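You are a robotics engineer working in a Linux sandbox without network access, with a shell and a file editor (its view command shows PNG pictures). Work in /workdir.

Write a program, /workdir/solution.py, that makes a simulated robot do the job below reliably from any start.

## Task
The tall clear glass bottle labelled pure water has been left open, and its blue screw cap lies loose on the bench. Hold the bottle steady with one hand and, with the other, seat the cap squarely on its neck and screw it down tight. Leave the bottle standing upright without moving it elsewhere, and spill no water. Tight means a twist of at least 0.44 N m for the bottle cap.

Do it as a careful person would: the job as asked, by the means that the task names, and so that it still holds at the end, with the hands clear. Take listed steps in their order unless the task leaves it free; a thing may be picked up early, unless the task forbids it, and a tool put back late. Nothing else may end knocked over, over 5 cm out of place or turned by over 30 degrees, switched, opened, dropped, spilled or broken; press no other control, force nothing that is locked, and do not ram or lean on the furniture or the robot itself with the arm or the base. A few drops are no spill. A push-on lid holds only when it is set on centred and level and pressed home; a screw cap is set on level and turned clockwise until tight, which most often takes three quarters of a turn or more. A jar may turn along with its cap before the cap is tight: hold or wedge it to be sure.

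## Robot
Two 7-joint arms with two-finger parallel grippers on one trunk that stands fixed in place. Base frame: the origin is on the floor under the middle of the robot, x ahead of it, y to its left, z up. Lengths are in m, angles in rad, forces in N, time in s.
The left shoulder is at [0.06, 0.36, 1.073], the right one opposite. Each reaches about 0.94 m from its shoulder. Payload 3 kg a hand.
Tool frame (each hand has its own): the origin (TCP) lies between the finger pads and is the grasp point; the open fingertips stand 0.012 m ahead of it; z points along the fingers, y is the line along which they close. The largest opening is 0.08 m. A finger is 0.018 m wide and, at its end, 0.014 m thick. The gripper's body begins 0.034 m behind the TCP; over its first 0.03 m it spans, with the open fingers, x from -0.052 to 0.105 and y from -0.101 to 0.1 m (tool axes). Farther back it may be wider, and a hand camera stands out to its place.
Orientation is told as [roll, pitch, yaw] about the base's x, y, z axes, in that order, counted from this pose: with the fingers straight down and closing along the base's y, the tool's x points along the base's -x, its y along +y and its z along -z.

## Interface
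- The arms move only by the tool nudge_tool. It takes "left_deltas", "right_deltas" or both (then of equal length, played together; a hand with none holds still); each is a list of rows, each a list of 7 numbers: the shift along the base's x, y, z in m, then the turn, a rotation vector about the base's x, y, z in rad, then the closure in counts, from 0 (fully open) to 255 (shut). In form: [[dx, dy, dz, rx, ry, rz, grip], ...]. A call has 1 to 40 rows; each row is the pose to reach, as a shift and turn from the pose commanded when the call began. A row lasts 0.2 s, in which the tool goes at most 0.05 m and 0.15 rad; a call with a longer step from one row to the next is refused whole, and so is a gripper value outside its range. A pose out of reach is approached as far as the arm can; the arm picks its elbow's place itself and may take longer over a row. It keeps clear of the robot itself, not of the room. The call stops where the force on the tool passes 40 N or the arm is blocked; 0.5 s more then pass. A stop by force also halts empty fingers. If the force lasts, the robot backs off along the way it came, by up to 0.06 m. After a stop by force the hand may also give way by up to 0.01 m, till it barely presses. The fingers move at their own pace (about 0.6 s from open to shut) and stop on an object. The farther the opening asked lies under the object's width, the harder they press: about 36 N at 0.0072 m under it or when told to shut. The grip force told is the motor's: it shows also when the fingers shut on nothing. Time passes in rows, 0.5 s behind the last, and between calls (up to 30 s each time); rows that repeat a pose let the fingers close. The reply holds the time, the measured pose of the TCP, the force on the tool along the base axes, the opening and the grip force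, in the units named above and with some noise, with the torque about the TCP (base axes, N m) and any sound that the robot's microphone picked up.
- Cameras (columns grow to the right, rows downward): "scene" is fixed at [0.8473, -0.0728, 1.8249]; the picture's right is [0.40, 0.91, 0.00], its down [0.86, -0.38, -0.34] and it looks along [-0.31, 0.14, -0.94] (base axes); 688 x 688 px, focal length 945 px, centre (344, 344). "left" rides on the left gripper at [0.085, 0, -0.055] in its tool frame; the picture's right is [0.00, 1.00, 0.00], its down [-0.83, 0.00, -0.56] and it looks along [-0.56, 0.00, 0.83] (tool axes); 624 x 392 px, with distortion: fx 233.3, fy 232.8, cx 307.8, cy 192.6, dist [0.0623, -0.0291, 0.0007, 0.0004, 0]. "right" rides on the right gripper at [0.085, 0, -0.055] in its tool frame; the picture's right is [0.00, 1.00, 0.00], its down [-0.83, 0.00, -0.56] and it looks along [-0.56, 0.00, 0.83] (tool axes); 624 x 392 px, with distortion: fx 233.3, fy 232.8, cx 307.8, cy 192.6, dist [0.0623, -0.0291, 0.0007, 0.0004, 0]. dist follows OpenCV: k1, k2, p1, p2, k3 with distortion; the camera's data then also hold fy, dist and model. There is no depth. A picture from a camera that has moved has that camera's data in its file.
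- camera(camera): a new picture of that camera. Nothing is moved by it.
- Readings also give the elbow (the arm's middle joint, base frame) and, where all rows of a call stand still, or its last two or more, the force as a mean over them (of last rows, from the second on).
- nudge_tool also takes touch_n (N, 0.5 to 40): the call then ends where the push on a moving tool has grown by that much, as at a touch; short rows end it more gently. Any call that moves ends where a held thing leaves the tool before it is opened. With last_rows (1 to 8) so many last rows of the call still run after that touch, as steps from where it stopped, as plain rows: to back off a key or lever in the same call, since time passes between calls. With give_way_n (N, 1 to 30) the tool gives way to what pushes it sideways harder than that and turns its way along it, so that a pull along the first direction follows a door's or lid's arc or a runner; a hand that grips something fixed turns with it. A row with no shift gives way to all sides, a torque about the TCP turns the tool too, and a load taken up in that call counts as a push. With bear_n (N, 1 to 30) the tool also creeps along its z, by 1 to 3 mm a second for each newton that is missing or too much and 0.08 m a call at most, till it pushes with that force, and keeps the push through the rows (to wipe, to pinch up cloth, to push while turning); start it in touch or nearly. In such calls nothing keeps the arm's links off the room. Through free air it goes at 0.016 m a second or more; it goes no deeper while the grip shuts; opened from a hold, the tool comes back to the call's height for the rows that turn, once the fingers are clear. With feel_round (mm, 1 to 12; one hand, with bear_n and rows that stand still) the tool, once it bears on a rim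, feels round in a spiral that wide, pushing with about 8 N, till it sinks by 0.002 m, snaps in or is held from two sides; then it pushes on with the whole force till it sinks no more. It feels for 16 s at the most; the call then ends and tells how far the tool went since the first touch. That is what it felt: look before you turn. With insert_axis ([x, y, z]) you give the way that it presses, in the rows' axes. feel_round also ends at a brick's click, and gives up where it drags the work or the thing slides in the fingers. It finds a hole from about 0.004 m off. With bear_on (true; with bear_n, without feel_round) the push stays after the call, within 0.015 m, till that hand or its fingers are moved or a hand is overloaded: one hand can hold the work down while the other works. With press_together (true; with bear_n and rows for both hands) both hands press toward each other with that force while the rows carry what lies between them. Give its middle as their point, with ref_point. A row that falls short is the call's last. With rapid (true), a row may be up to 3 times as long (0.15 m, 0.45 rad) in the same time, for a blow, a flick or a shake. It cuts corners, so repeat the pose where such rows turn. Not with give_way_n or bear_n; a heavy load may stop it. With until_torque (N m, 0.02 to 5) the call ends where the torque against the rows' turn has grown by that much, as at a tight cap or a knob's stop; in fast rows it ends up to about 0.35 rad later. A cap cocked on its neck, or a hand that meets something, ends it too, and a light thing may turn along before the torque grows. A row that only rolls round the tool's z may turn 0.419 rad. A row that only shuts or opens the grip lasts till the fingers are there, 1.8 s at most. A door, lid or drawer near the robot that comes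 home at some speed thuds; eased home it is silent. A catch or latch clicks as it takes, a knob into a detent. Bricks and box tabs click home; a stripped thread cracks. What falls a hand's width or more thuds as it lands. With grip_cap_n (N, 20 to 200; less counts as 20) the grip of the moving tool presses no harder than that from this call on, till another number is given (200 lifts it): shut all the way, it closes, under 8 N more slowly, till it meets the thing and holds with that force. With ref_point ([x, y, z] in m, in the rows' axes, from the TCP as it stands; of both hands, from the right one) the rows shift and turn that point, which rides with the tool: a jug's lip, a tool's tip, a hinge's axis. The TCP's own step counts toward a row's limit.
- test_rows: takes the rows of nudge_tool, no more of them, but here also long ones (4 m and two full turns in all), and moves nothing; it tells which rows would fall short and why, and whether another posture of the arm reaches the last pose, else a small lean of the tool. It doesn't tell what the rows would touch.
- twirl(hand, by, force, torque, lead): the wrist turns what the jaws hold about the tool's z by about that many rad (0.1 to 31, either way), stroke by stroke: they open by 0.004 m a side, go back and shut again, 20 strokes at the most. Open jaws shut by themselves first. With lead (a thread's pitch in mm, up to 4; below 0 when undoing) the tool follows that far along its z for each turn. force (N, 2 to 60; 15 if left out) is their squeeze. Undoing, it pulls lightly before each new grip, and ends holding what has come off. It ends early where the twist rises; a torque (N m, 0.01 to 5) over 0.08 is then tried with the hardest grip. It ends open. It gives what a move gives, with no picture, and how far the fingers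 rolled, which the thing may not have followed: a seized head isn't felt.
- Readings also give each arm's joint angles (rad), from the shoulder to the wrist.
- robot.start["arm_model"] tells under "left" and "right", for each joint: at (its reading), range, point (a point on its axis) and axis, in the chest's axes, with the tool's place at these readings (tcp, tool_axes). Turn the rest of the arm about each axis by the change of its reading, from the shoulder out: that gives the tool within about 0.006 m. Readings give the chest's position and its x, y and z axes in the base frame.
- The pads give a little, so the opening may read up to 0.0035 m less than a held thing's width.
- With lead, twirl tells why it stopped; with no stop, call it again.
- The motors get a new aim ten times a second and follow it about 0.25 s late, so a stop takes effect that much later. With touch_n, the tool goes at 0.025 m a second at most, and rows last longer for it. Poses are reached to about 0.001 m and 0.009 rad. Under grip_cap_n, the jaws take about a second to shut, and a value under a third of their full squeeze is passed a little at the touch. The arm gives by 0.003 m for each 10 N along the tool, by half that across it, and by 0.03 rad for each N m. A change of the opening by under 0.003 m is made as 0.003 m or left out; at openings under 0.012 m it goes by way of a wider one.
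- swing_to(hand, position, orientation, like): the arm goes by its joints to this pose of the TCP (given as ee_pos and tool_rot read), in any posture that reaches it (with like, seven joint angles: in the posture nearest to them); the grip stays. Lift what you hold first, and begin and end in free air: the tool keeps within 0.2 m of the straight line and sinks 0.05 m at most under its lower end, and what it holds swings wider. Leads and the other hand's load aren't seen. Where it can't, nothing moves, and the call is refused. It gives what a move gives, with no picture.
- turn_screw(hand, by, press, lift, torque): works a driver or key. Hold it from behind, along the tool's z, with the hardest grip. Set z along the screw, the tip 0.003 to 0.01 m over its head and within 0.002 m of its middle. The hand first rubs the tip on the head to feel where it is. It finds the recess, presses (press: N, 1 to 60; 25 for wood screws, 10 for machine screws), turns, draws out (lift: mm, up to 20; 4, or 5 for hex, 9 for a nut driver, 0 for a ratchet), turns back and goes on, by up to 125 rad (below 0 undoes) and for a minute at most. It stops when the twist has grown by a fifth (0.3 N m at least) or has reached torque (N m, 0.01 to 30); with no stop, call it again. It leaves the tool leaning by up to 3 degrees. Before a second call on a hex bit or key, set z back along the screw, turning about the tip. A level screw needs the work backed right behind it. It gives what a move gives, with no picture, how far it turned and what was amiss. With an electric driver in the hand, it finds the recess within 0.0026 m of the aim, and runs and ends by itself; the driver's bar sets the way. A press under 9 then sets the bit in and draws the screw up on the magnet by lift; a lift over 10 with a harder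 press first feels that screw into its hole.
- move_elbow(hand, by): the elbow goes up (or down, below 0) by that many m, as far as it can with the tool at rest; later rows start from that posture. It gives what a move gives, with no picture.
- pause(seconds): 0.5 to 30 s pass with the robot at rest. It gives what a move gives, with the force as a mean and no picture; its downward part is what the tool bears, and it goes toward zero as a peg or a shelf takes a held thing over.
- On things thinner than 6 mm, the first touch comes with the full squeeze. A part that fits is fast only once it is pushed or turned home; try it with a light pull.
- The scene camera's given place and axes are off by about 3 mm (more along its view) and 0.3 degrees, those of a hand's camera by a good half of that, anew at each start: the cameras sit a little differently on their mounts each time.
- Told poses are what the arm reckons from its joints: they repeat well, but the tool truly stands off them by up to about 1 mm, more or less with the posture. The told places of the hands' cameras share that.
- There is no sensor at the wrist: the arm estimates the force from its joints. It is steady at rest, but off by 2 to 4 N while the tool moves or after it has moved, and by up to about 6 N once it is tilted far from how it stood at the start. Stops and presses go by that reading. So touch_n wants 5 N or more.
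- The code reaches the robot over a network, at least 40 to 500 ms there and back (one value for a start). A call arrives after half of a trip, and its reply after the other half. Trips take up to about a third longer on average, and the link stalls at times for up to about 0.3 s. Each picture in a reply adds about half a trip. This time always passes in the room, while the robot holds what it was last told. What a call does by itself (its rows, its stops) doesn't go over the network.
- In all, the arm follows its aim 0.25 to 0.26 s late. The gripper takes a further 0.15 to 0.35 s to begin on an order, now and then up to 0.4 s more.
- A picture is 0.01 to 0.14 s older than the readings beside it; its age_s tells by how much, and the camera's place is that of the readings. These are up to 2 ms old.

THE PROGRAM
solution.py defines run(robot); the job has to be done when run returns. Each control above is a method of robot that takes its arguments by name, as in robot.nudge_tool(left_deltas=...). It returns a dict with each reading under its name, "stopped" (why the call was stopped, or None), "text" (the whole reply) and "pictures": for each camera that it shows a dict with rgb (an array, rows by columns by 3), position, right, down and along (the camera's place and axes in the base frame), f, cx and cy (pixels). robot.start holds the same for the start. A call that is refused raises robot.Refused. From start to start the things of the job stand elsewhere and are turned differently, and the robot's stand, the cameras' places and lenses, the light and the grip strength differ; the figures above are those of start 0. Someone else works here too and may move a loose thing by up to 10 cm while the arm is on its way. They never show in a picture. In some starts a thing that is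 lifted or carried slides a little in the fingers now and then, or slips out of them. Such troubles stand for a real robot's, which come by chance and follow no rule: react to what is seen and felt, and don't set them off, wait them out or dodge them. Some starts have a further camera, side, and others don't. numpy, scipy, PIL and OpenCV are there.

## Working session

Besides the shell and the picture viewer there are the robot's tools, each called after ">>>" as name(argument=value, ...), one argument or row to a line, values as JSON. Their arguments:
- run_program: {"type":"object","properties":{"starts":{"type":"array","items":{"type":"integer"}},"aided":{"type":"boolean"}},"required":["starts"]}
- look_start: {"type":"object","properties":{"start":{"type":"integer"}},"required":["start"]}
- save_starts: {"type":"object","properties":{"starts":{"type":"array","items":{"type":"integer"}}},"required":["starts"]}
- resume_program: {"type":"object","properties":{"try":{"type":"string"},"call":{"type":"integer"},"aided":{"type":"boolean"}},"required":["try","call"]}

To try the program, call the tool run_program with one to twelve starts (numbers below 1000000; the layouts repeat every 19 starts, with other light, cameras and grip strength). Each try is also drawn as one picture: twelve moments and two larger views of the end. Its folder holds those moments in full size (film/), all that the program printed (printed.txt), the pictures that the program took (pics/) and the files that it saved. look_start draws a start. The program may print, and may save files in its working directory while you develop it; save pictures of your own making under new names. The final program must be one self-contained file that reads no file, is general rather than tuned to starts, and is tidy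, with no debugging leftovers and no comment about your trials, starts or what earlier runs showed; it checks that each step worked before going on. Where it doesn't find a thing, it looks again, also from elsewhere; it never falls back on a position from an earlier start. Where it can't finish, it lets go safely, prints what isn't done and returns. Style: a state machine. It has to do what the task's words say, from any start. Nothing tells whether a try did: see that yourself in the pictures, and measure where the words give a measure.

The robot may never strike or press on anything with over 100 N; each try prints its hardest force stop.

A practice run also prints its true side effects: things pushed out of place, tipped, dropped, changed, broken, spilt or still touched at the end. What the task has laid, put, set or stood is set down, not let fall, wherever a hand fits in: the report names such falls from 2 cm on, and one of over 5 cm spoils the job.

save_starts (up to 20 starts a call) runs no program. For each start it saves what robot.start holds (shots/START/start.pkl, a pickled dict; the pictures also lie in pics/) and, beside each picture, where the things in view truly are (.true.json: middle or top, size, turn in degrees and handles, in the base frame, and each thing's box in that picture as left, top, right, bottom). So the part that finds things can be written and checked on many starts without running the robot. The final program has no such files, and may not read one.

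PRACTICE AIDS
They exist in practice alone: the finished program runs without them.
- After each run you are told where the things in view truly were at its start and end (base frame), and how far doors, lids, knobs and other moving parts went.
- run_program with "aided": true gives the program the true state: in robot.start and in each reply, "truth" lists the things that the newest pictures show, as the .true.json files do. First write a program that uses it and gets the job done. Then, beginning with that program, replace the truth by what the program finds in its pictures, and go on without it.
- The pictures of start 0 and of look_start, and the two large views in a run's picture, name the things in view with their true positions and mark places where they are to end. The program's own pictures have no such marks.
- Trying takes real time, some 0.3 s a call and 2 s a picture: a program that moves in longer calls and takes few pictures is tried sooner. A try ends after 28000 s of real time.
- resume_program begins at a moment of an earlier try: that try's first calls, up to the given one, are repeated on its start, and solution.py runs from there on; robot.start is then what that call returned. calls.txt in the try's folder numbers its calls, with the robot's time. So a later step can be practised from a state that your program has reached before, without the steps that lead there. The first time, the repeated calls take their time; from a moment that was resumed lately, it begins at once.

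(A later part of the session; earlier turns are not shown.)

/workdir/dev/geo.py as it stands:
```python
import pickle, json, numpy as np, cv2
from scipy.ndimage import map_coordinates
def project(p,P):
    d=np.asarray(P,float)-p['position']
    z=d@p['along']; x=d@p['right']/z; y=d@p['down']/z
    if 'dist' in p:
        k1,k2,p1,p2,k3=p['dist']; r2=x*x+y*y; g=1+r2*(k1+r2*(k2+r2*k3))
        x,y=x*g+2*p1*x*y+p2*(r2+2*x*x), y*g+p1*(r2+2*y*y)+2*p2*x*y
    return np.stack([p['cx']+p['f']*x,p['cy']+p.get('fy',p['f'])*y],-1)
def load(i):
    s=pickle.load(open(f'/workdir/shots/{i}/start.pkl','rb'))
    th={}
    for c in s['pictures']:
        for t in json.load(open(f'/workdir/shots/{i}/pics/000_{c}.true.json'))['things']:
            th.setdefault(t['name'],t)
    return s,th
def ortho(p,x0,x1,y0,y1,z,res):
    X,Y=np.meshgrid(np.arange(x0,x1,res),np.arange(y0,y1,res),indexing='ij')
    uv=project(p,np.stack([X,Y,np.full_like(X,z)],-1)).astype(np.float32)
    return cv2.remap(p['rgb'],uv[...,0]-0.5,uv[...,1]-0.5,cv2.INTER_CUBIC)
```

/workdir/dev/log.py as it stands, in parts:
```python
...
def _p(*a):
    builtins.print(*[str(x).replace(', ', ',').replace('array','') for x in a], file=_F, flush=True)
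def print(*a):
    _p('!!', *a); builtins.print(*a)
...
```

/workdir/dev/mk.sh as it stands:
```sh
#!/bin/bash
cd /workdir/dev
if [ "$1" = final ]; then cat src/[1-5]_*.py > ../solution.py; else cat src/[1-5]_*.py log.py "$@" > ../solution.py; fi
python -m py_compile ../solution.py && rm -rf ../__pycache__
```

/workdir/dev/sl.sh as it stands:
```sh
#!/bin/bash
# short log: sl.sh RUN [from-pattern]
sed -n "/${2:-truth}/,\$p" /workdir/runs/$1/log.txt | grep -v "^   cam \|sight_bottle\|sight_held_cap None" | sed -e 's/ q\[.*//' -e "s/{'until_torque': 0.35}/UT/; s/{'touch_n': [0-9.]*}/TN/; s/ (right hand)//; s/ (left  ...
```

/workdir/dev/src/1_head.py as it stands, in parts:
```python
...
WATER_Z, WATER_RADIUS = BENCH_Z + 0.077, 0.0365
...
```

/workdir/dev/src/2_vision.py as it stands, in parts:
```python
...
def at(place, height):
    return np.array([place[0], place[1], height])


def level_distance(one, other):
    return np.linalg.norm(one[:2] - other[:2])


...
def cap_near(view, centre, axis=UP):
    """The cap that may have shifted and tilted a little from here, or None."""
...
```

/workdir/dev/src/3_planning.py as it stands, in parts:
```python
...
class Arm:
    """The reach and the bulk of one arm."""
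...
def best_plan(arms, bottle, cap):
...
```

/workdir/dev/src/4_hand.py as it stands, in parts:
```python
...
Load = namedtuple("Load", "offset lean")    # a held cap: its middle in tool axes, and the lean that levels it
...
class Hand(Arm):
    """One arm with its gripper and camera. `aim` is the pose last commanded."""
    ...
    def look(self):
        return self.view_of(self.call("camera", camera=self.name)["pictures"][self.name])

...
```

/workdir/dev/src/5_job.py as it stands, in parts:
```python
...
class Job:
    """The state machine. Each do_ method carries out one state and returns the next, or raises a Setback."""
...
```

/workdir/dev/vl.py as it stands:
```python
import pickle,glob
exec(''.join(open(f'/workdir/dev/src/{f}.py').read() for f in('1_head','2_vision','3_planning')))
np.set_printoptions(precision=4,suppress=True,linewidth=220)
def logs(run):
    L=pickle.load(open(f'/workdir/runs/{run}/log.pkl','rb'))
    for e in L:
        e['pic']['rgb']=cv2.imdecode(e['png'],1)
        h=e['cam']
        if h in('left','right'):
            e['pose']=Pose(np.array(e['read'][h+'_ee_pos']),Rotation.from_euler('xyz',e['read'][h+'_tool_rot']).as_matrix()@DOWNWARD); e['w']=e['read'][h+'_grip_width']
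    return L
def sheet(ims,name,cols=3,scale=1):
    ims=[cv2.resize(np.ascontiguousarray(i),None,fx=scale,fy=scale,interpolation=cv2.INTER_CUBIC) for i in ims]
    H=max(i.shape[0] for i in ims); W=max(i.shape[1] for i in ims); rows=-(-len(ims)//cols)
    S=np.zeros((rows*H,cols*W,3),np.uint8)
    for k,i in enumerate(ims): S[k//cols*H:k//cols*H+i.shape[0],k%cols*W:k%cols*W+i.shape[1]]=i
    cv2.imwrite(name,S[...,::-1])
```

```bash
cd /workdir/dev; cat > t17.py <<'EOF'
exec(open('vl.py').read())
from geo import load
from multiprocessing import Pool
s,th=load(0); arms=[Arm(h,s) for h in('left','right')]
def row(x):
    o=''
    for y in np.arange(0.16,-0.41,-0.02):
        b=np.array([x,y,WATER_Z]); p=best_plan(arms,b,at(b,1.03)); 
        o+=(' . ' if p is None else p.capper.name[0]+'%-2.0f'%np.degrees(p.lean))
    return '%.2f '%x+o
print('     '+''.join('%-3.0f'%abs(y*100) for y in np.arange(0.16,-0.41,-0.02)))
with Pool(2) as P: print('\n'.join(P.map(row,np.arange(0.94,0.59,-0.02))))
for i in range(19):
    b=np.array(load(i)[1]['pure water bottle']['centre']); print('%.3f'%level_distance(b,arms[0].shoulder),end=' ')
EOF
python t17.py
```

```text
     16 14 12 10 8  6  4  2  0  2  4  6  8  10 12 14 16 18 20 22 24 26 28 30 32 34 36 38 40 
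0.94  .  .  .  .  .  .  .  .  .  .  .  .  .  .  .  .  .  .  .  .  .  .  .  .  .  .  .  .  . 
0.92  .  .  .  .  .  .  .  .  .  .  .  .  .  .  .  .  .  .  .  .  .  .  .  .  .  .  .  .  . 
0.90  .  .  .  .  .  .  .  .  .  .  .  .  .  .  .  .  .  .  .  .  .  .  .  .  .  .  .  .  . 
0.88  .  .  . l28l28l31 .  .  .  .  . r31r28r28 .  .  .  .  .  .  .  .  .  .  .  .  .  .  . 
0.86  .  . l21l21l23l26l28l31 . r31r28r26r23r21r21 .  .  .  .  .  .  .  .  .  .  .  .  .  . 
0.84 l10l13l15l15l18l21l23l23l26r23r23r21r18r15r15r13r10 .  .  .  .  .  .  .  .  .  .  .  . 
0.82 l5 l8 l10l10l13l15l15l18l21r18r15r15r13r10r10r8 r5 r5  .  .  .  .  .  .  .  .  .  .  . 
0.80 l0 l3 l5 l5 l8 l10l10l13l15r13r10r10r8 r5 r5 r3 r0 r0 r0 r0  .  .  .  .  .  .  .  .  . 
0.78 l0 l0 l0 l0 l3 l5 l8 l8 l10r8 r8 r5 r3 r0 r0 r0 r0 r0 r0 r0 r0  .  .  .  .  .  .  .  . 
0.76 l0 l0 l0 l0 l0 l0 l3 l5 l8 r5 r3 r0 r0 r0 r0 r0 r0 r0 r0 r0 r0 r0  .  .  .  .  .  .  . 
0.74 l0 l0 l0 l0 l0 l0 l0 l0 l3 r0 r0 r0 r0 r0 r0 r0 r0 r0 r0 r0 r0 r0 r0  .  .  .  .  .  . 
0.72 l0 l0 l0 l0 l0 l0 l0 l0 l0 l0 r0 r0 r0 r0 r0 r0 r0 r0 r0 r0 r0 r0 r0 r0  .  .  .  .  . 
0.70 l0 l0 l0 l0 l0 l0 l0 l0 l0 l0 l0 l0 r0 r0 r0 r0 r0 r0 r0 r0 r0 r0 r0 r0 r0  .  .  .  . 
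0.68 l0 l0 l0 l0 l0 l0 l0 l0 l0 l0 l0 l0 l0 r0 r0 r0 r0 r0 r0 r0 r0 r0 r0 r0 r0 r0  .  .  . 
0.66 l0 l0 l0 l0 l0 l0 l0 l0 l0 l0 l0 l0 l0 l0 r0 r0 r0 r0 r0 r0 r0 r0 r0 r0 r0 r0 r0  .  . 
0.64 l0 l0 l0 l0 l0 l0 l0 l0 l0 l0 l0 l0 l0 l0 l0 l0 r0 r0 r0 r0 r0 r0 r0 r0 r0 r0 r0 r0  . 
0.62 l0 l0 l0 l0 l0 l0 l0 l0 l0 l0 l0 l0 l0 l0 l0 l0 l0 r0 r0 r0 r0 r0 r0 r0 r0 r0 r0 r0  . 
0.60 l0 l0 l0 l0 l0 l0 l0 l0 l0 l0 l0 l0 l0 l0 l0 l0 l0 l0 r0 r0 r0 r0 r0 r0 r0 r0 r0 r0 r0 
0.754 0.834 0.894 0.834 0.827 0.811 0.880 0.909 0.796 0.823 0.782 0.811 0.878 0.864 0.832 0.934 0.903 0.842 0.848 
```

```bash
cd /workdir/dev; cat > x_tilt.py <<'EOF'

_seat = Job.do_seat
_once = [1]
def _do_seat(self):
    if _once:
        _once.pop()
        y = self.bottle[1]; d = np.radians(5 if y > -0.09 else 9 if y > -0.15 else 14)
        h = self.plan.capper; h.load = Load(h.load.offset, h.load.lean + d)
        Hand.check_cap = lambda s: cap_near(s.look(), s.cap_centre)
        _p('TILT', np.degrees(d))
    return _seat(self)
Job.do_seat = _do_seat
MOST_SETBACKS = 1
EOF
./mk.sh x_tilt.py
```

```text
(no output)
```

>>> run_program(
  starts=[10,8,22],
  aided=true,
)

```text
start 10: the program ran to its end; ended at 139 s after 69 calls; force stops 0; side effects: none; picture: runs/016_start10/film.png
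truly, at the start (base frame, m): pure water bottle middle [0.708, -0.077, 0.946], turned 135.0 degrees; bottle cap middle [0.74, 0.15, 0.872], turned -90.0 degrees; vial cap middle [0.887, 0.266, 0.918], turned -100.0 degrees; vial cap middle [0.889, 0.224, 0.918], turned -92.0 degrees; vial cap middle [0.891, 0.182, 0.918], turned -84.0 degrees; measuring cylinder middle [0.89, -0.39, 0.985], turned -90.0 degrees; sample vial middle [0.887, 0.266, 0.892], turned -100.0 degrees; sample vial middle [0.889, 0.224, 0.892], turned -92.0 degrees; sample vial middle [0.891, 0.182, 0.892], turned -84.0 degrees
truly, at the end (base frame, m): pure water bottle middle [0.708, -0.077, 0.946], turned 134.0 degrees; bottle cap middle [0.708, -0.077, 1.023], turned -161.0 degrees
truly, parts that move: stirrer dial turns from 0 (shut) to 180 (open) degrees: 0 at the start, 0 to 0 on the way, 0 at the end; mixer cup slides from 0 (shut) to 4 (open) mm: -0 at the start, -0 to -0 on the way, -0 at the end; spare computer power button slides from 0 (shut) to 2 (open) mm: -0 at the start, -0 to -0 on the way, -0 at the end; syringe plunger slides from 0 (shut) to 60 (open) mm: -0 at the start, -0 to -0 on the way, -0 at the end
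The cap is screwed down tight.

start 8: the program ran to its end; ended at 132 s after 66 calls; force stops 0; side effects: none; picture: runs/016_start8/film.png
truly, at the start (base frame, m): pure water bottle middle [0.7, -0.114, 0.946], turned -1.0 degrees; measuring cylinder middle [0.94, -0.39, 0.985], turned -90.0 degrees; sponge middle [0.925, -0.2, 0.873]; bottle cap middle [0.79, 0.15, 0.872], turned -90.0 degrees
truly, at the end (base frame, m): pure water bottle middle [0.7, -0.114, 0.946], turned -2.0 degrees; bottle cap middle [0.7, -0.114, 1.023], turned -166.0 degrees
truly, parts that move: stirrer dial turns from 0 (shut) to 180 (open) degrees: 0 at the start, 0 to 0 on the way, 0 at the end; mixer cup slides from 0 (shut) to 4 (open) mm: -0 at the start, -0 to -0 on the way, -0 at the end; spare computer power button slides from 0 (shut) to 2 (open) mm: -0 at the start, -0 to -0 on the way, -0 at the end; syringe plunger slides from 0 (shut) to 60 (open) mm: -0 at the start, -0 to -0 on the way, -0 at the end
The cap is screwed down tight.

start 22: the program ran to its end; ended at 30 s after 17 calls; force stops 0; side effects: none; picture: runs/016_start22/film.png
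truly, at the start (base frame, m): pure water bottle middle [0.683, -0.195, 0.946], turned 32.0 degrees; bottle cap middle [0.74, 0.1, 0.872], turned -90.0 degrees; vial cap middle [0.887, 0.216, 0.918], turned -100.0 degrees; vial cap middle [0.889, 0.174, 0.918], turned -92.0 degrees; vial cap middle [0.891, 0.132, 0.918], turned -84.0 degrees; measuring cylinder middle [0.89, -0.44, 0.985], turned -90.0 degrees; sample vial middle [0.887, 0.216, 0.892], turned -100.0 degrees
truly, at the end (base frame, m): pure water bottle middle [0.683, -0.195, 0.946], turned 32.0 degrees
truly, parts that move: spare computer power button slides from 0 (shut) to 2 (open) mm: -0 at the start, -0 to -0 on the way, -0 at the end; syringe plunger slides from 0 (shut) to 60 (open) mm: -0 at the start, -0 to -0 on the way, -0 at the end; stirrer dial turns from 0 (shut) to 180 (open) degrees: 0 at the start, 0 to 0 on the way, 0 at the end; top lab drawer unit drawer slides from 0 (shut) to 455 (open) mm: 0 at the start, 0 to 0 on the way, 0 at the end
PICK: the right hand stopped in row 5 (right hand): the held thing left the tool; the commanded pose is now the measured one
Not done: the cap is not screwed down tight on the bottle.
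```

```bash
cd /workdir/dev; for r in 016_start10 016_start8 016_start22; do echo "#### $r"; W=200 ./sl.sh $r do_seat | sed 's/ p\[[^ ]* r\[[^ ]*//; s/ w0\.0[0-9]*//' | grep -v " n1 " | head -24 | cut -c1-140; done; python scr.py '016*'
```

```text
#### 016_start10
== do_seat
 41.6 l n11 F[-1.8,0.9,1.1] Mz 0.0/-0.42 tle[0.708,-0.077,0.946]y135t0 cap[0.703,-0.074,1.084]y-44t5 
 capfit (([ 0.7031,-0.0738, 1.084 ]),([-4.4,-3.1]),0.99)
 44.1 l n3 F[-1.1,0.0,0.5] Mz -0.01/-0.41 tle[0.708,-0.077,0.946]y135t0 cap[0.708,-0.077,1.054]y-44t5 
 47.3 l n12 TN F[-1.7,0.5,-0.1] Mz -0.06/-0.37 tle[0.708,-0.077,0.946]y135t0 cap[0.708,-0.077,1.029]y-44t5 ['st 12: touch']
 48.6 l n3 TN F[-2.2,0.5,-0.1] Mz -0.04/-0.48 tle[0.708,-0.077,0.946]y135t0 cap[0.708,-0.077,1.029]y-44t5 ['st 3: touch']
 capfit (([ 0.7076,-0.0768, 1.0293]),([-3.5,-2.1]),1.0)
== do_screw
 56.0 l n28 UT F[1.4,4.0,5.1] Mz -0.04/-0.34 tle[0.708,-0.077,0.946]y135t0 cap[0.708,-0.076,1.029]y-170t5 
 62.2 l n20 F[-1.0,0.4,-0.6] Mz 0.09/-0.39 tle[0.708,-0.077,0.946]y135t0 cap[0.708,-0.077,1.027]y-170t0 
 68.7 l n18 UT F[-2.3,-0.3,-0.7] Mz 0.04/-0.3 tle[0.708,-0.077,0.946]y134t0 cap[0.708,-0.077,1.026]y110t0 
 73.6 l n15 F[-1.2,0.0,1.1] Mz -0.01/-0.29 tle[0.708,-0.077,0.946]y135t0 cap[0.708,-0.077,1.026]y110t0 
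 79.8 l n18 UT F[-2.9,1.2,1.1] Mz 0.09/-0.29 tle[0.708,-0.077,0.946]y134t0 cap[0.708,-0.077,1.025]y30t0 
 84.7 l n15 F[-1.0,1.1,0.1] Mz 0.13/-0.26 tle[0.708,-0.077,0.946]y135t0 cap[0.708,-0.077,1.025]y30t0 
 90.6 l n18 UT F[-3.1,1.1,2.0] Mz -0.09/-0.28 tle[0.708,-0.077,0.946]y134t0 cap[0.708,-0.077,1.024]y-50t0 
 95.5 l n15 F[-0.6,-0.2,0.6] Mz 0.02/-0.29 tle[0.708,-0.077,0.946]y134t0 cap[0.708,-0.077,1.024]y-50t0 
 101.9 l n18 UT F[-3.4,0.1,-0.7] Mz 0.1/-0.31 tle[0.708,-0.077,0.946]y134t0 cap[0.708,-0.077,1.023]y-131t0 
 107.1 l n16 F[-1.2,-0.3,1.1] Mz 0.0/-0.25 tle[0.708,-0.077,0.946]y134t0 cap[0.708,-0.077,1.023]y-131t0 
 111.2 l n18 UT F[-1.8,-0.5,0.3] Mz -0.3/-0.06 tle[0.708,-0.077,0.946]y134t0 cap[0.708,-0.077,1.023]y-153t0 ['st 6: torque']
== do_release
 119.9 l n3 F[-3.3,0.8,0.4] Mz -0.05/-0.5 tle[0.708,-0.077,0.946]y134t0 cap[0.708,-0.077,1.023]y-161t0 
 123.0 r n5 F[-3.5,1.5,2.8] Mz -0.63/-0.05 tle[0.708,-0.077,0.946]y134t0 cap[0.708,-0.077,1.023]y-161t0 
 124.3 r n3 F[-2.8,0.6,2.6] Mz -0.43/-0.05 tle[0.708,-0.077,0.946]y134t0 cap[0.708,-0.077,1.023]y-161t0 
== do_verify
#### 016_start8
== do_seat
 40.7 l n11 F[-2.0,0.1,3.4] Mz 0.04/-0.38 tle[0.7,-0.114,0.946]y-1t0 cap[0.697,-0.113,1.082]y-48t9 
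 capfit (([ 0.697 ,-0.1114, 1.082 ]),([-8.4,-4. ]),0.99)
 42.9 l n3 F[-1.1,0.0,2.1] Mz 0.1/-0.32 tle[0.7,-0.114,0.946]y-1t0 cap[0.699,-0.114,1.052]y-48t9 
 45.8 l n12 TN F[-1.8,-1.4,2.1] Mz 0.05/-0.45 tle[0.7,-0.114,0.946]y-1t0 cap[0.699,-0.115,1.03]y-48t9 ['st 11: touch']
 47.1 l n4 TN F[-1.4,-1.1,2.4] Mz 0.03/-0.38 tle[0.7,-0.114,0.946]y-1t0 cap[0.7,-0.115,1.03]y-48t9 ['st 3: touch']
 capfit (([ 0.7001,-0.1134, 1.0303]),([-8.6,-4.2]),0.99)
== do_screw
 54.4 l n28 UT F[1.1,-0.5,5.8] Mz -0.06/-0.51 tle[0.7,-0.114,0.946]y-1t0 cap[0.7,-0.113,1.03]y-174t9 
 60.7 l n21 F[-0.9,1.5,1.1] Mz 0.01/-0.34 tle[0.7,-0.114,0.946]y-1t0 cap[0.7,-0.114,1.027]y-173t0 
 67.6 l n18 UT F[-0.5,-2.6,0.6] Mz 0.12/-0.38 tle[0.7,-0.114,0.946]y-1t0 cap[0.7,-0.114,1.026]y106t0 
 72.5 l n16 F[-1.6,-0.8,1.2] Mz 0.07/-0.37 tle[0.7,-0.114,0.946]y-1t0 cap[0.7,-0.114,1.026]y106t0 
 78.5 l n18 UT F[-1.1,0.5,1.5] Mz 0.1/-0.39 tle[0.7,-0.114,0.946]y-1t0 cap[0.7,-0.114,1.025]y26t0 
 83.1 l n15 F[-2.1,-0.2,0.8] Mz 0.15/-0.46 tle[0.7,-0.114,0.946]y-1t0 cap[0.7,-0.114,1.025]y26t0 
 89.1 l n18 UT F[-0.4,0.3,1.2] Mz 0.1/-0.43 tle[0.7,-0.114,0.946]y-1t0 cap[0.7,-0.114,1.024]y-54t0 
 93.8 l n15 F[-3.1,-0.6,1.4] Mz 0.15/-0.45 tle[0.7,-0.114,0.946]y-1t0 cap[0.7,-0.114,1.024]y-54t0 
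 99.8 l n18 UT F[-1.2,0.5,1.1] Mz 0.05/-0.33 tle[0.7,-0.114,0.946]y-1t0 cap[0.7,-0.114,1.023]y-134t0 
 104.5 l n15 F[-1.1,-1.0,1.8] Mz 0.16/-0.36 tle[0.7,-0.114,0.946]y-1t0 cap[0.7,-0.114,1.023]y-134t0 
 108.5 l n18 UT F[-1.5,-0.6,1.1] Mz -0.04/-0.28 tle[0.7,-0.114,0.946]y-1t0 cap[0.7,-0.114,1.023]y-161t0 ['st 7: torque']
== do_release
 114.3 l n3 F[-1.2,-1.3,1.3] Mz 0.02/-0.42 tle[0.7,-0.114,0.946]y-2t0 cap[0.7,-0.114,1.023]y-166t0 
 117.0 r n5 F[-2.2,2.4,3.1] Mz -0.34/0.03 tle[0.7,-0.114,0.946]y-2t0 cap[0.7,-0.114,1.023]y-166t0 
 118.2 r n3 F[-2.0,1.1,1.9] Mz -0.19/0.0 tle[0.7,-0.114,0.946]y-2t0 cap[0.7,-0.114,1.023]y-166t0 
== do_verify
#### 016_start22
016:8 zero (0.03, -0.38) -0.04/-0.42 0.04/-0.40 0.16/-0.42 0.07/-0.40 0.06/-0.43 0.13/-0.43 
     U66:10/43 66:12/38 66:15/45 66:16/37 U146:5/33 146:4/46 146:16/36 146:17/38 U173:-4/28 172b2:59/97 174b2:69/105 175b2:60/91 177b2:77/118 R8/42
016:10 zero (-0.04, -0.48) -0.01/-0.34 0.00/-0.21 0.05/-0.27 0.03/-0.25 0.08/-0.30 0.12/-0.27 
     U65:-9/28 65:-10/28 65:2/29 65:3/29 U146:10/31 146:8/32 146:0/25 146:6/29 U168:-30/6 169b2:51/101 170b2:49/96 171b2:51/98 173b2:62/104 174b2:56/113 175b2:65/112 176b2:76/113 R13/52
016:22 zero (-0.04, -0.48) 
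    
```

```bash
cd /workdir/dev; ls; cat mk.sh; wc -l src/*; cat src/1_head.py src/2_vision.py
```

```text
a.png
b.png
crop.py
crop_left.png
crop_right.png
crop_scene.png
e1.py
e2.py
e3.py
e4.py
e5.py
enh.py
fing.py
fing2.py
fing3.py
fpics.pkl
fseg.pkl
geo.py
h.py
kin.py
lib.py
log.py
mk.sh
ov.py
ov2.py
plan1.py
prep.py
ring.py
scenes.png
scr.py
sl.sh
src
summ.py
t1.py
t10.py
t11.py
t12.py
t13.py
t14.py
t15.py
t16.py
t17.py
t2.py
t3.py
t4.py
t5.py
t6.py
t7.py
t8.py
t9.py
vl.py
w.py
x_flip.py
x_tilt.py
#!/bin/bash
cd /workdir/dev
if [ "$1" = final ]; then cat src/[1-5]_*.py > ../solution.py; else cat src/[1-5]_*.py log.py "$@" > ../solution.py; fi
python -m py_compile ../solution.py && rm -rf ../__pycache__
   29 src/1_head.py
  249 src/2_vision.py
  203 src/3_planning.py
  203 src/4_hand.py
  334 src/5_job.py
 1018 total
"""Screw the blue cap onto the pure-water bottle: one hand holds, the other caps.

The glass hardly shows in a picture, so the bottle is found by the round surface of its water.
Lengths are in m, angles in rad, places in the robot's base frame unless said otherwise.
"""
from collections import namedtuple
from enum import Enum
from itertools import count

import cv2
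import numpy as np
from scipy.ndimage import map_coordinates
from scipy.optimize import least_squares, minimize
from scipy.spatial.transform import Rotation

# The things of the job.
BENCH_Z = 0.860
WATER_Z, WATER_RADIUS = BENCH_Z + 0.077, 0.0365
BODY_RADIUS, NECK_RADIUS = 0.039, 0.0205
SHOULDER_Z, NECK_Z, RIM_Z = BENCH_Z + 0.112, BENCH_Z + 0.142, BENCH_Z + 0.172
CAP_RADIUS, CAP_HEIGHT = 0.0265, 0.025
CAP_PROFILE = ((0.0269, -0.0115), (0.0265, 0.0122), (0.0256, 0.0131))    # radius and height of its edges
LYING_Z = BENCH_Z + CAP_HEIGHT / 2  # middle of the cap when it lies on the bench
SEATED_Z = RIM_Z - 0.005            # and when it rests on the start of the thread
PITCH = 0.004
SEARCH_AREA = (0.50, 1.00, -0.55, 0.45)

UP = np.array([0.0, 0.0, 1.0])


# ---------------------------------------------------------------------------- vision

# Edges of a finger as its hand's camera sees them, brighter on their outer side. Each is two
# points in tool axes, with y counted from the pad's face.
FINGER_EDGES = np.array([
    [[0.009, 0.0090, 0.009], [0.009, 0.0092, -0.005]],
    [[0.007, 0.0084, -0.006], [-0.007, 0.0084, -0.006]],
    [[0.0096, 0.0092, -0.0095], [0.0104, 0.0163, -0.0215]],
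    [[0.0105, 0.0115, -0.0245], [0.0105, 0.0113, -0.031]],
    [[0.009, 0.001, 0.0088], [0.009, 0.007, 0.0088]],
    [[-0.009, 0.007, -0.0059], [-0.009, 0.001, -0.0059]],
    [[0.009, 0.0143, -0.005], [0.009, 0.0142, 0.008]],
    [[0.0104, 0.0242, -0.0215], [0.0096, 0.0163, -0.0085]]])

SPOKES = 96                         # places at which an outline is sought

Cap = namedtuple("Cap", "centre axis seen")     # seen: the share of its outline that fits


def circle(count):
    angles = np.linspace(0, 2 * np.pi, count, endpoint=False)
    return np.stack([np.cos(angles), np.sin(angles), np.zeros(count)], -1)


def unit(vector):
    return vector / np.linalg.norm(vector, axis=-1, keepdims=True)


def at(place, height):
    return np.array([place[0], place[1], height])


def level_distance(one, other):
    return np.linalg.norm(one[:2] - other[:2])


def sample(image, pixels):
    return map_coordinates(image, [pixels[..., 1], pixels[..., 0]], order=1, mode="nearest")


class View:
    """A picture with its camera; `offset` corrects the camera's place, in its own axes."""

    def __init__(self, picture, offset=(0, 0, 0)):
        self.rgb = np.asarray(picture["rgb"], np.float32)
        self.axes = np.array([picture["right"], picture["down"], picture["along"]], float)
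        self.origin = np.asarray(picture["position"], float) + np.asarray(offset) @ self.axes
        self.focal = np.array([picture["f"], picture.get("fy", picture["f"])])
        self.centre = np.array([picture["cx"], picture["cy"]]) - 0.5
        self.dist = np.asarray(picture.get("dist", np.zeros(5)), float)
        logs = np.log(cv2.GaussianBlur(self.rgb, (0, 0), 0.7) + 8)
        self.brightness = logs.mean(-1)
        self.blueness = cv2.GaussianBlur(self.rgb[..., 2] - self.rgb[..., :2].mean(-1), (0, 0), 0.8)
        self.redness = logs[..., 0] - 0.7 * logs[..., 1] - 0.3 * logs[..., 2]

    def flat(self, points):
        """Places on the ideal picture plane, one unit ahead of the camera."""
        local = (points - self.origin) @ self.axes.T
        return local[..., :2] / np.maximum(local[..., 2:], 1e-3)

    def pixels(self, points):
        return self.bend(self.flat(points))

    def bend(self, flat):
        x, y = np.moveaxis(np.clip(flat, -2, 2), -1, 0)
        k1, k2, p1, p2, k3 = self.dist
        r2 = x * x + y * y
        gain = 1 + r2 * (k1 + r2 * (k2 + r2 * k3))
        bent = np.stack([x * gain + 2 * p1 * x * y + p2 * (r2 + 2 * x * x),
                         y * gain + 2 * p2 * x * y + p1 * (r2 + 2 * y * y)], -1)
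        return self.centre + self.focal * bent

    def shows(self, points):
        pixels = self.pixels(points)
        inside = np.all((pixels > 2) & (pixels < np.array(self.rgb.shape[1::-1]) - 3), -1)
        return inside & (np.linalg.norm(self.flat(points), axis=-1) < 1.6)

    def unbend(self, pixels):
        matrix = np.array([[self.focal[0], 0, self.centre[0]], [0, self.focal[1], self.centre[1]], [0, 0, 1]])
        return cv2.undistortPoints(np.asarray(pixels, float).reshape(-1, 1, 2), matrix, self.dist).reshape(-1, 2)

    def on_level(self, points, height):
        """Where the lines of sight through these points meet a level plane."""
        rays = points - self.origin
        return self.origin + rays * (height - self.origin[2]) / rays[..., 2:]


def camera_offset(picture, position, rotation, opening):
    """How far a hand's camera is off its told place, judged by where it sees its fingers."""
    view = View(picture)
    slopes = np.gradient(cv2.GaussianBlur(view.brightness, (0, 0), 0.7))[::-1]
    share = np.linspace(0, 1, 10)[:, None]
    finger = FINGER_EDGES[:, :1] * (1 - share) + FINGER_EDGES[:, 1:] * share + [0, opening / 2, 0]
    points = position + np.stack([finger * [1, -1, 1], finger]) @ rotation.T
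    run = np.diff(view.pixels(points[:, :, [0, -1]]), axis=2)
    outward = unit(run[..., ::-1] * [-1, 1]) * np.array([1, -1]).reshape(2, 1, 1, 1)

    def mismatch(offset_mm):
        pixels = view.pixels(points - offset_mm @ view.axes / 1000)
        rise = sum(sample(slopes[i], pixels) * outward[..., i] for i in (0, 1))
        return -np.tanh(rise / 0.2).mean()

    steps = np.arange(-6, 6.1, 1.5)
    first = min(np.stack(np.meshgrid(steps, steps, steps), -1).reshape(-1, 3), key=mismatch)
    best = minimize(mismatch, first, method="Nelder-Mead",
                    options={"initial_simplex": first + np.vstack([np.zeros(3), np.eye(3)]), "xatol": 0.02})
    return best.x / 1000 if best.fun < -0.4 else None


def ring_scores(view, grid, cell):
    """For each place of the grid, how much it looks like a dull greenish disc of the water's size."""
    reach = int(WATER_RADIUS / cell) + 4
    across = np.mgrid[-reach:reach + 1, -reach:reach + 1] * cell
    radius = np.hypot(*across) + 1e-9
    ring = np.exp(-0.5 * ((radius - WATER_RADIUS) / 0.0012) ** 2)
    kernels = across / radius * ring / ring.sum()
    pixels, shown = view.pixels(grid), view.shows(grid)
    scores = 0
    for image, blur, noise, weight in ((view.redness, 1.0, 0.003, 0.6), (view.brightness, 0.7, 0.01, 0.4)):
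        slopes = np.array(np.gradient(cv2.GaussianBlur(sample(image, pixels), (0, 0), blur)), float)
        slopes *= shown / np.sqrt((slopes ** 2).sum(0) + noise ** 2)
        scores = scores + weight * sum(cv2.filter2D(slopes[i], -1, kernels[i]) for i in (0, 1))
    return scores


def search_water(views, area):
    """The place in the area on which the views agree best, and the sum of their scores for it."""
    cell, rim = 0.002, 0.05
    x, y = np.meshgrid(np.arange(area[0] - rim, area[1] + rim, cell),
                       np.arange(area[2] - rim, area[3] + rim, cell), indexing="ij")
    grid = np.stack([x, y, np.full_like(x, WATER_Z)], -1)
    total = 0
    for view in views:
        scores = ring_scores(view, grid, cell)
        far = np.linalg.norm(view.origin - grid.mean((0, 1))) > 0.6
        total = total + 0.9 * cv2.dilate(scores, np.ones((5, 5) if far else (3, 3))) + 0.1 * scores
    inner = (slice(round(rim / cell), -round(rim / cell)),) * 2
    best = np.unravel_index(np.argmax(total[inner]), total[inner].shape)
    return grid[inner][best], total[inner][best]


def fit_water(view, guess):
    """Fit the water's edge near a guess: its middle, and the share of the edge that was seen."""
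    spokes, centre = circle(SPOKES), np.array([guess[0], guess[1], WATER_Z])
    pixel = np.linalg.norm(centre - view.origin) / view.focal[0]
    for width in (0.004, 0.002, 0.0015):
        radii = WATER_RADIUS + np.linspace(-1, 1, 41) * (width + 2 * pixel)
        points = centre + spokes[:, None] * radii[:, None]
        pixels = view.pixels(points)
        tone = sample(view.redness, pixels) + 0.3 * sample(view.brightness, pixels)
        tone = (np.roll(tone, 1, 0) + 2 * tone + np.roll(tone, -1, 0)) / 4
        rise = np.gradient(cv2.GaussianBlur(tone, (0, 1), 0.7 * pixel / (radii[1] - radii[0])), axis=1)
        peak = rise.argmax(1)
        edge = points[np.arange(SPOKES), peak]
        edge = edge[view.shows(edge) & (peak > 0) & (peak < len(radii) - 1)]
        if len(edge) < SPOKES / 5:
            return centre, 0.0

        def misses(trial):
            return np.linalg.norm(view.on_level(edge, trial[2]) - trial, axis=1) - WATER_RADIUS

        centre = least_squares(lambda c: np.append(misses(c) / pixel, (c[2] - WATER_Z) / 0.002), centre,
                               loss="cauchy", f_scale=0.7, x_scale=0.001).x
    return centre, np.sum(np.abs(misses(centre)) < pixel + 0.0003) / SPOKES


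def blue_patches(view):
    """The lines of sight to the middles of the deep blue patches in a view."""
    rgb = cv2.GaussianBlur(view.rgb, (0, 0), 0.7)
    excess = rgb[..., 2] - rgb[..., :2].max(-1)
    deep = (excess > 0.22 * (2 * rgb[..., 2] - excess + 10)).astype(np.uint8)
    _, _, stats, middles = cv2.connectedComponentsWithStats(cv2.morphologyEx(deep, cv2.MORPH_OPEN, np.ones((3, 3))))
    return [np.append(view.unbend(middle), 1) @ view.axes
            for middle, area in zip(middles[1:], stats[1:, cv2.CC_STAT_AREA]) if area > 60]


def cap_rims(centre, axis):
    """Points on the round edges of a cap."""
    side = unit(np.cross(axis, [0.31, 0.83, 0.46]))
    ring = circle(72)[:, :2] @ [side, np.cross(axis, side)]
    return centre + np.concatenate([radius * ring + height * axis for radius, height in CAP_PROFILE])


def blue_edge(view, points, width):
    """Where the blue ends, within `width` pixels of the points' outline: places and outward normals."""
    hull = cv2.convexHull(view.flat(points).astype(np.float32))[:, 0].astype(float)
    hull = np.vstack([hull, hull[:1]])
    run = np.append(0, np.cumsum(np.linalg.norm(np.diff(hull, axis=0), axis=1)))
    stations = np.linspace(0, run[-1], SPOKES, endpoint=False)
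    outline = np.stack([np.interp(stations, run, hull[:, i]) for i in (0, 1)], -1)
    normals = unit((np.roll(outline, -1, 0) - np.roll(outline, 1, 0))[:, ::-1] * [1, -1])
    steps = np.arange(-width, width, 0.25) / view.focal[0]
    tone = sample(view.blueness, view.bend(outline[:, None] + normals[:, None] * steps[:, None]))
    drop = -np.gradient(cv2.GaussianBlur(tone, (0, 3), 2, sigmaY=0.8), 0.25, axis=1)
    peak = drop.argmax(1)
    clear = (peak > 0) & (peak < len(steps) - 1) & (drop.max(1) > 1.5)
    return (outline + normals * steps[peak, None])[clear], normals[clear]


def fit_cap(view, pose_of, unknowns):
    """Fit a cap's outline, from a first guess at the unknowns. `pose_of` turns them into its middle and axis."""
    for width in (8, 5, 3):
        edge, normals = blue_edge(view, cap_rims(*pose_of(unknowns)), width)
        if len(edge) < SPOKES / 4:
            return Cap(*pose_of(unknowns), 0.0)

        def misses(trial):
            extent = (view.flat(cap_rims(*pose_of(trial))) @ normals.T).max(0)
            return (extent - (edge * normals).sum(1)) * view.focal[0]

        unknowns = least_squares(misses, unknowns, loss="cauchy", f_scale=width / 5, x_scale=0.001, max_nfev=20).x
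    return Cap(*pose_of(unknowns), np.sum(np.abs(misses(unknowns)) < 1) / SPOKES)


def clearest(caps, least=0.65):
    return max((cap for cap in caps if cap.seen > least), key=lambda cap: cap.seen, default=None)


def caps_at(view, height):
    """Each blue patch of a view, taken for a level cap with its middle at this height."""
    places = [view.on_level(view.origin + ray, height) for ray in blue_patches(view) if ray[2] < -0.1]
    return [fit_cap(view, lambda xy: (at(xy, height), UP), (place + beyond * unit(place - view.origin))[:2])
            for place in places if in_area(place) for beyond in (0, 0.007)]


def cap_near(view, centre, axis=UP):
    """The cap that may have shifted and tilted a little from here, or None."""
    hinges = np.array([view.axes[0], np.cross(axis, view.axes[0])]) / CAP_RADIUS

    def pose_of(unknowns):
        return centre + unknowns[:3], Rotation.from_rotvec(unknowns[3:] @ hinges).apply(axis)

    return clearest([fit_cap(view, pose_of, np.array([*(rise * axis), tilt, 0]))
                     for rise in (0, -0.005, 0.005) for tilt in (0, -0.005, 0.005)], 0.75)


def cap_on_bench(view):
    return clearest(caps_at(view, LYING_Z))


def cap_on_bottle(view, bottle):
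    rough = clearest([cap for cap in caps_at(view, RIM_Z) if level_distance(cap.centre, bottle) < 0.04], 0.1)
    cap = rough and cap_near(view, rough.centre)
    return cap if cap and np.linalg.norm(cap.centre - at(bottle, RIM_Z)) < 0.03 else None


def in_area(place):
    return SEARCH_AREA[0] < place[0] < SEARCH_AREA[1] and SEARCH_AREA[2] < place[1] < SEARCH_AREA[3]
```

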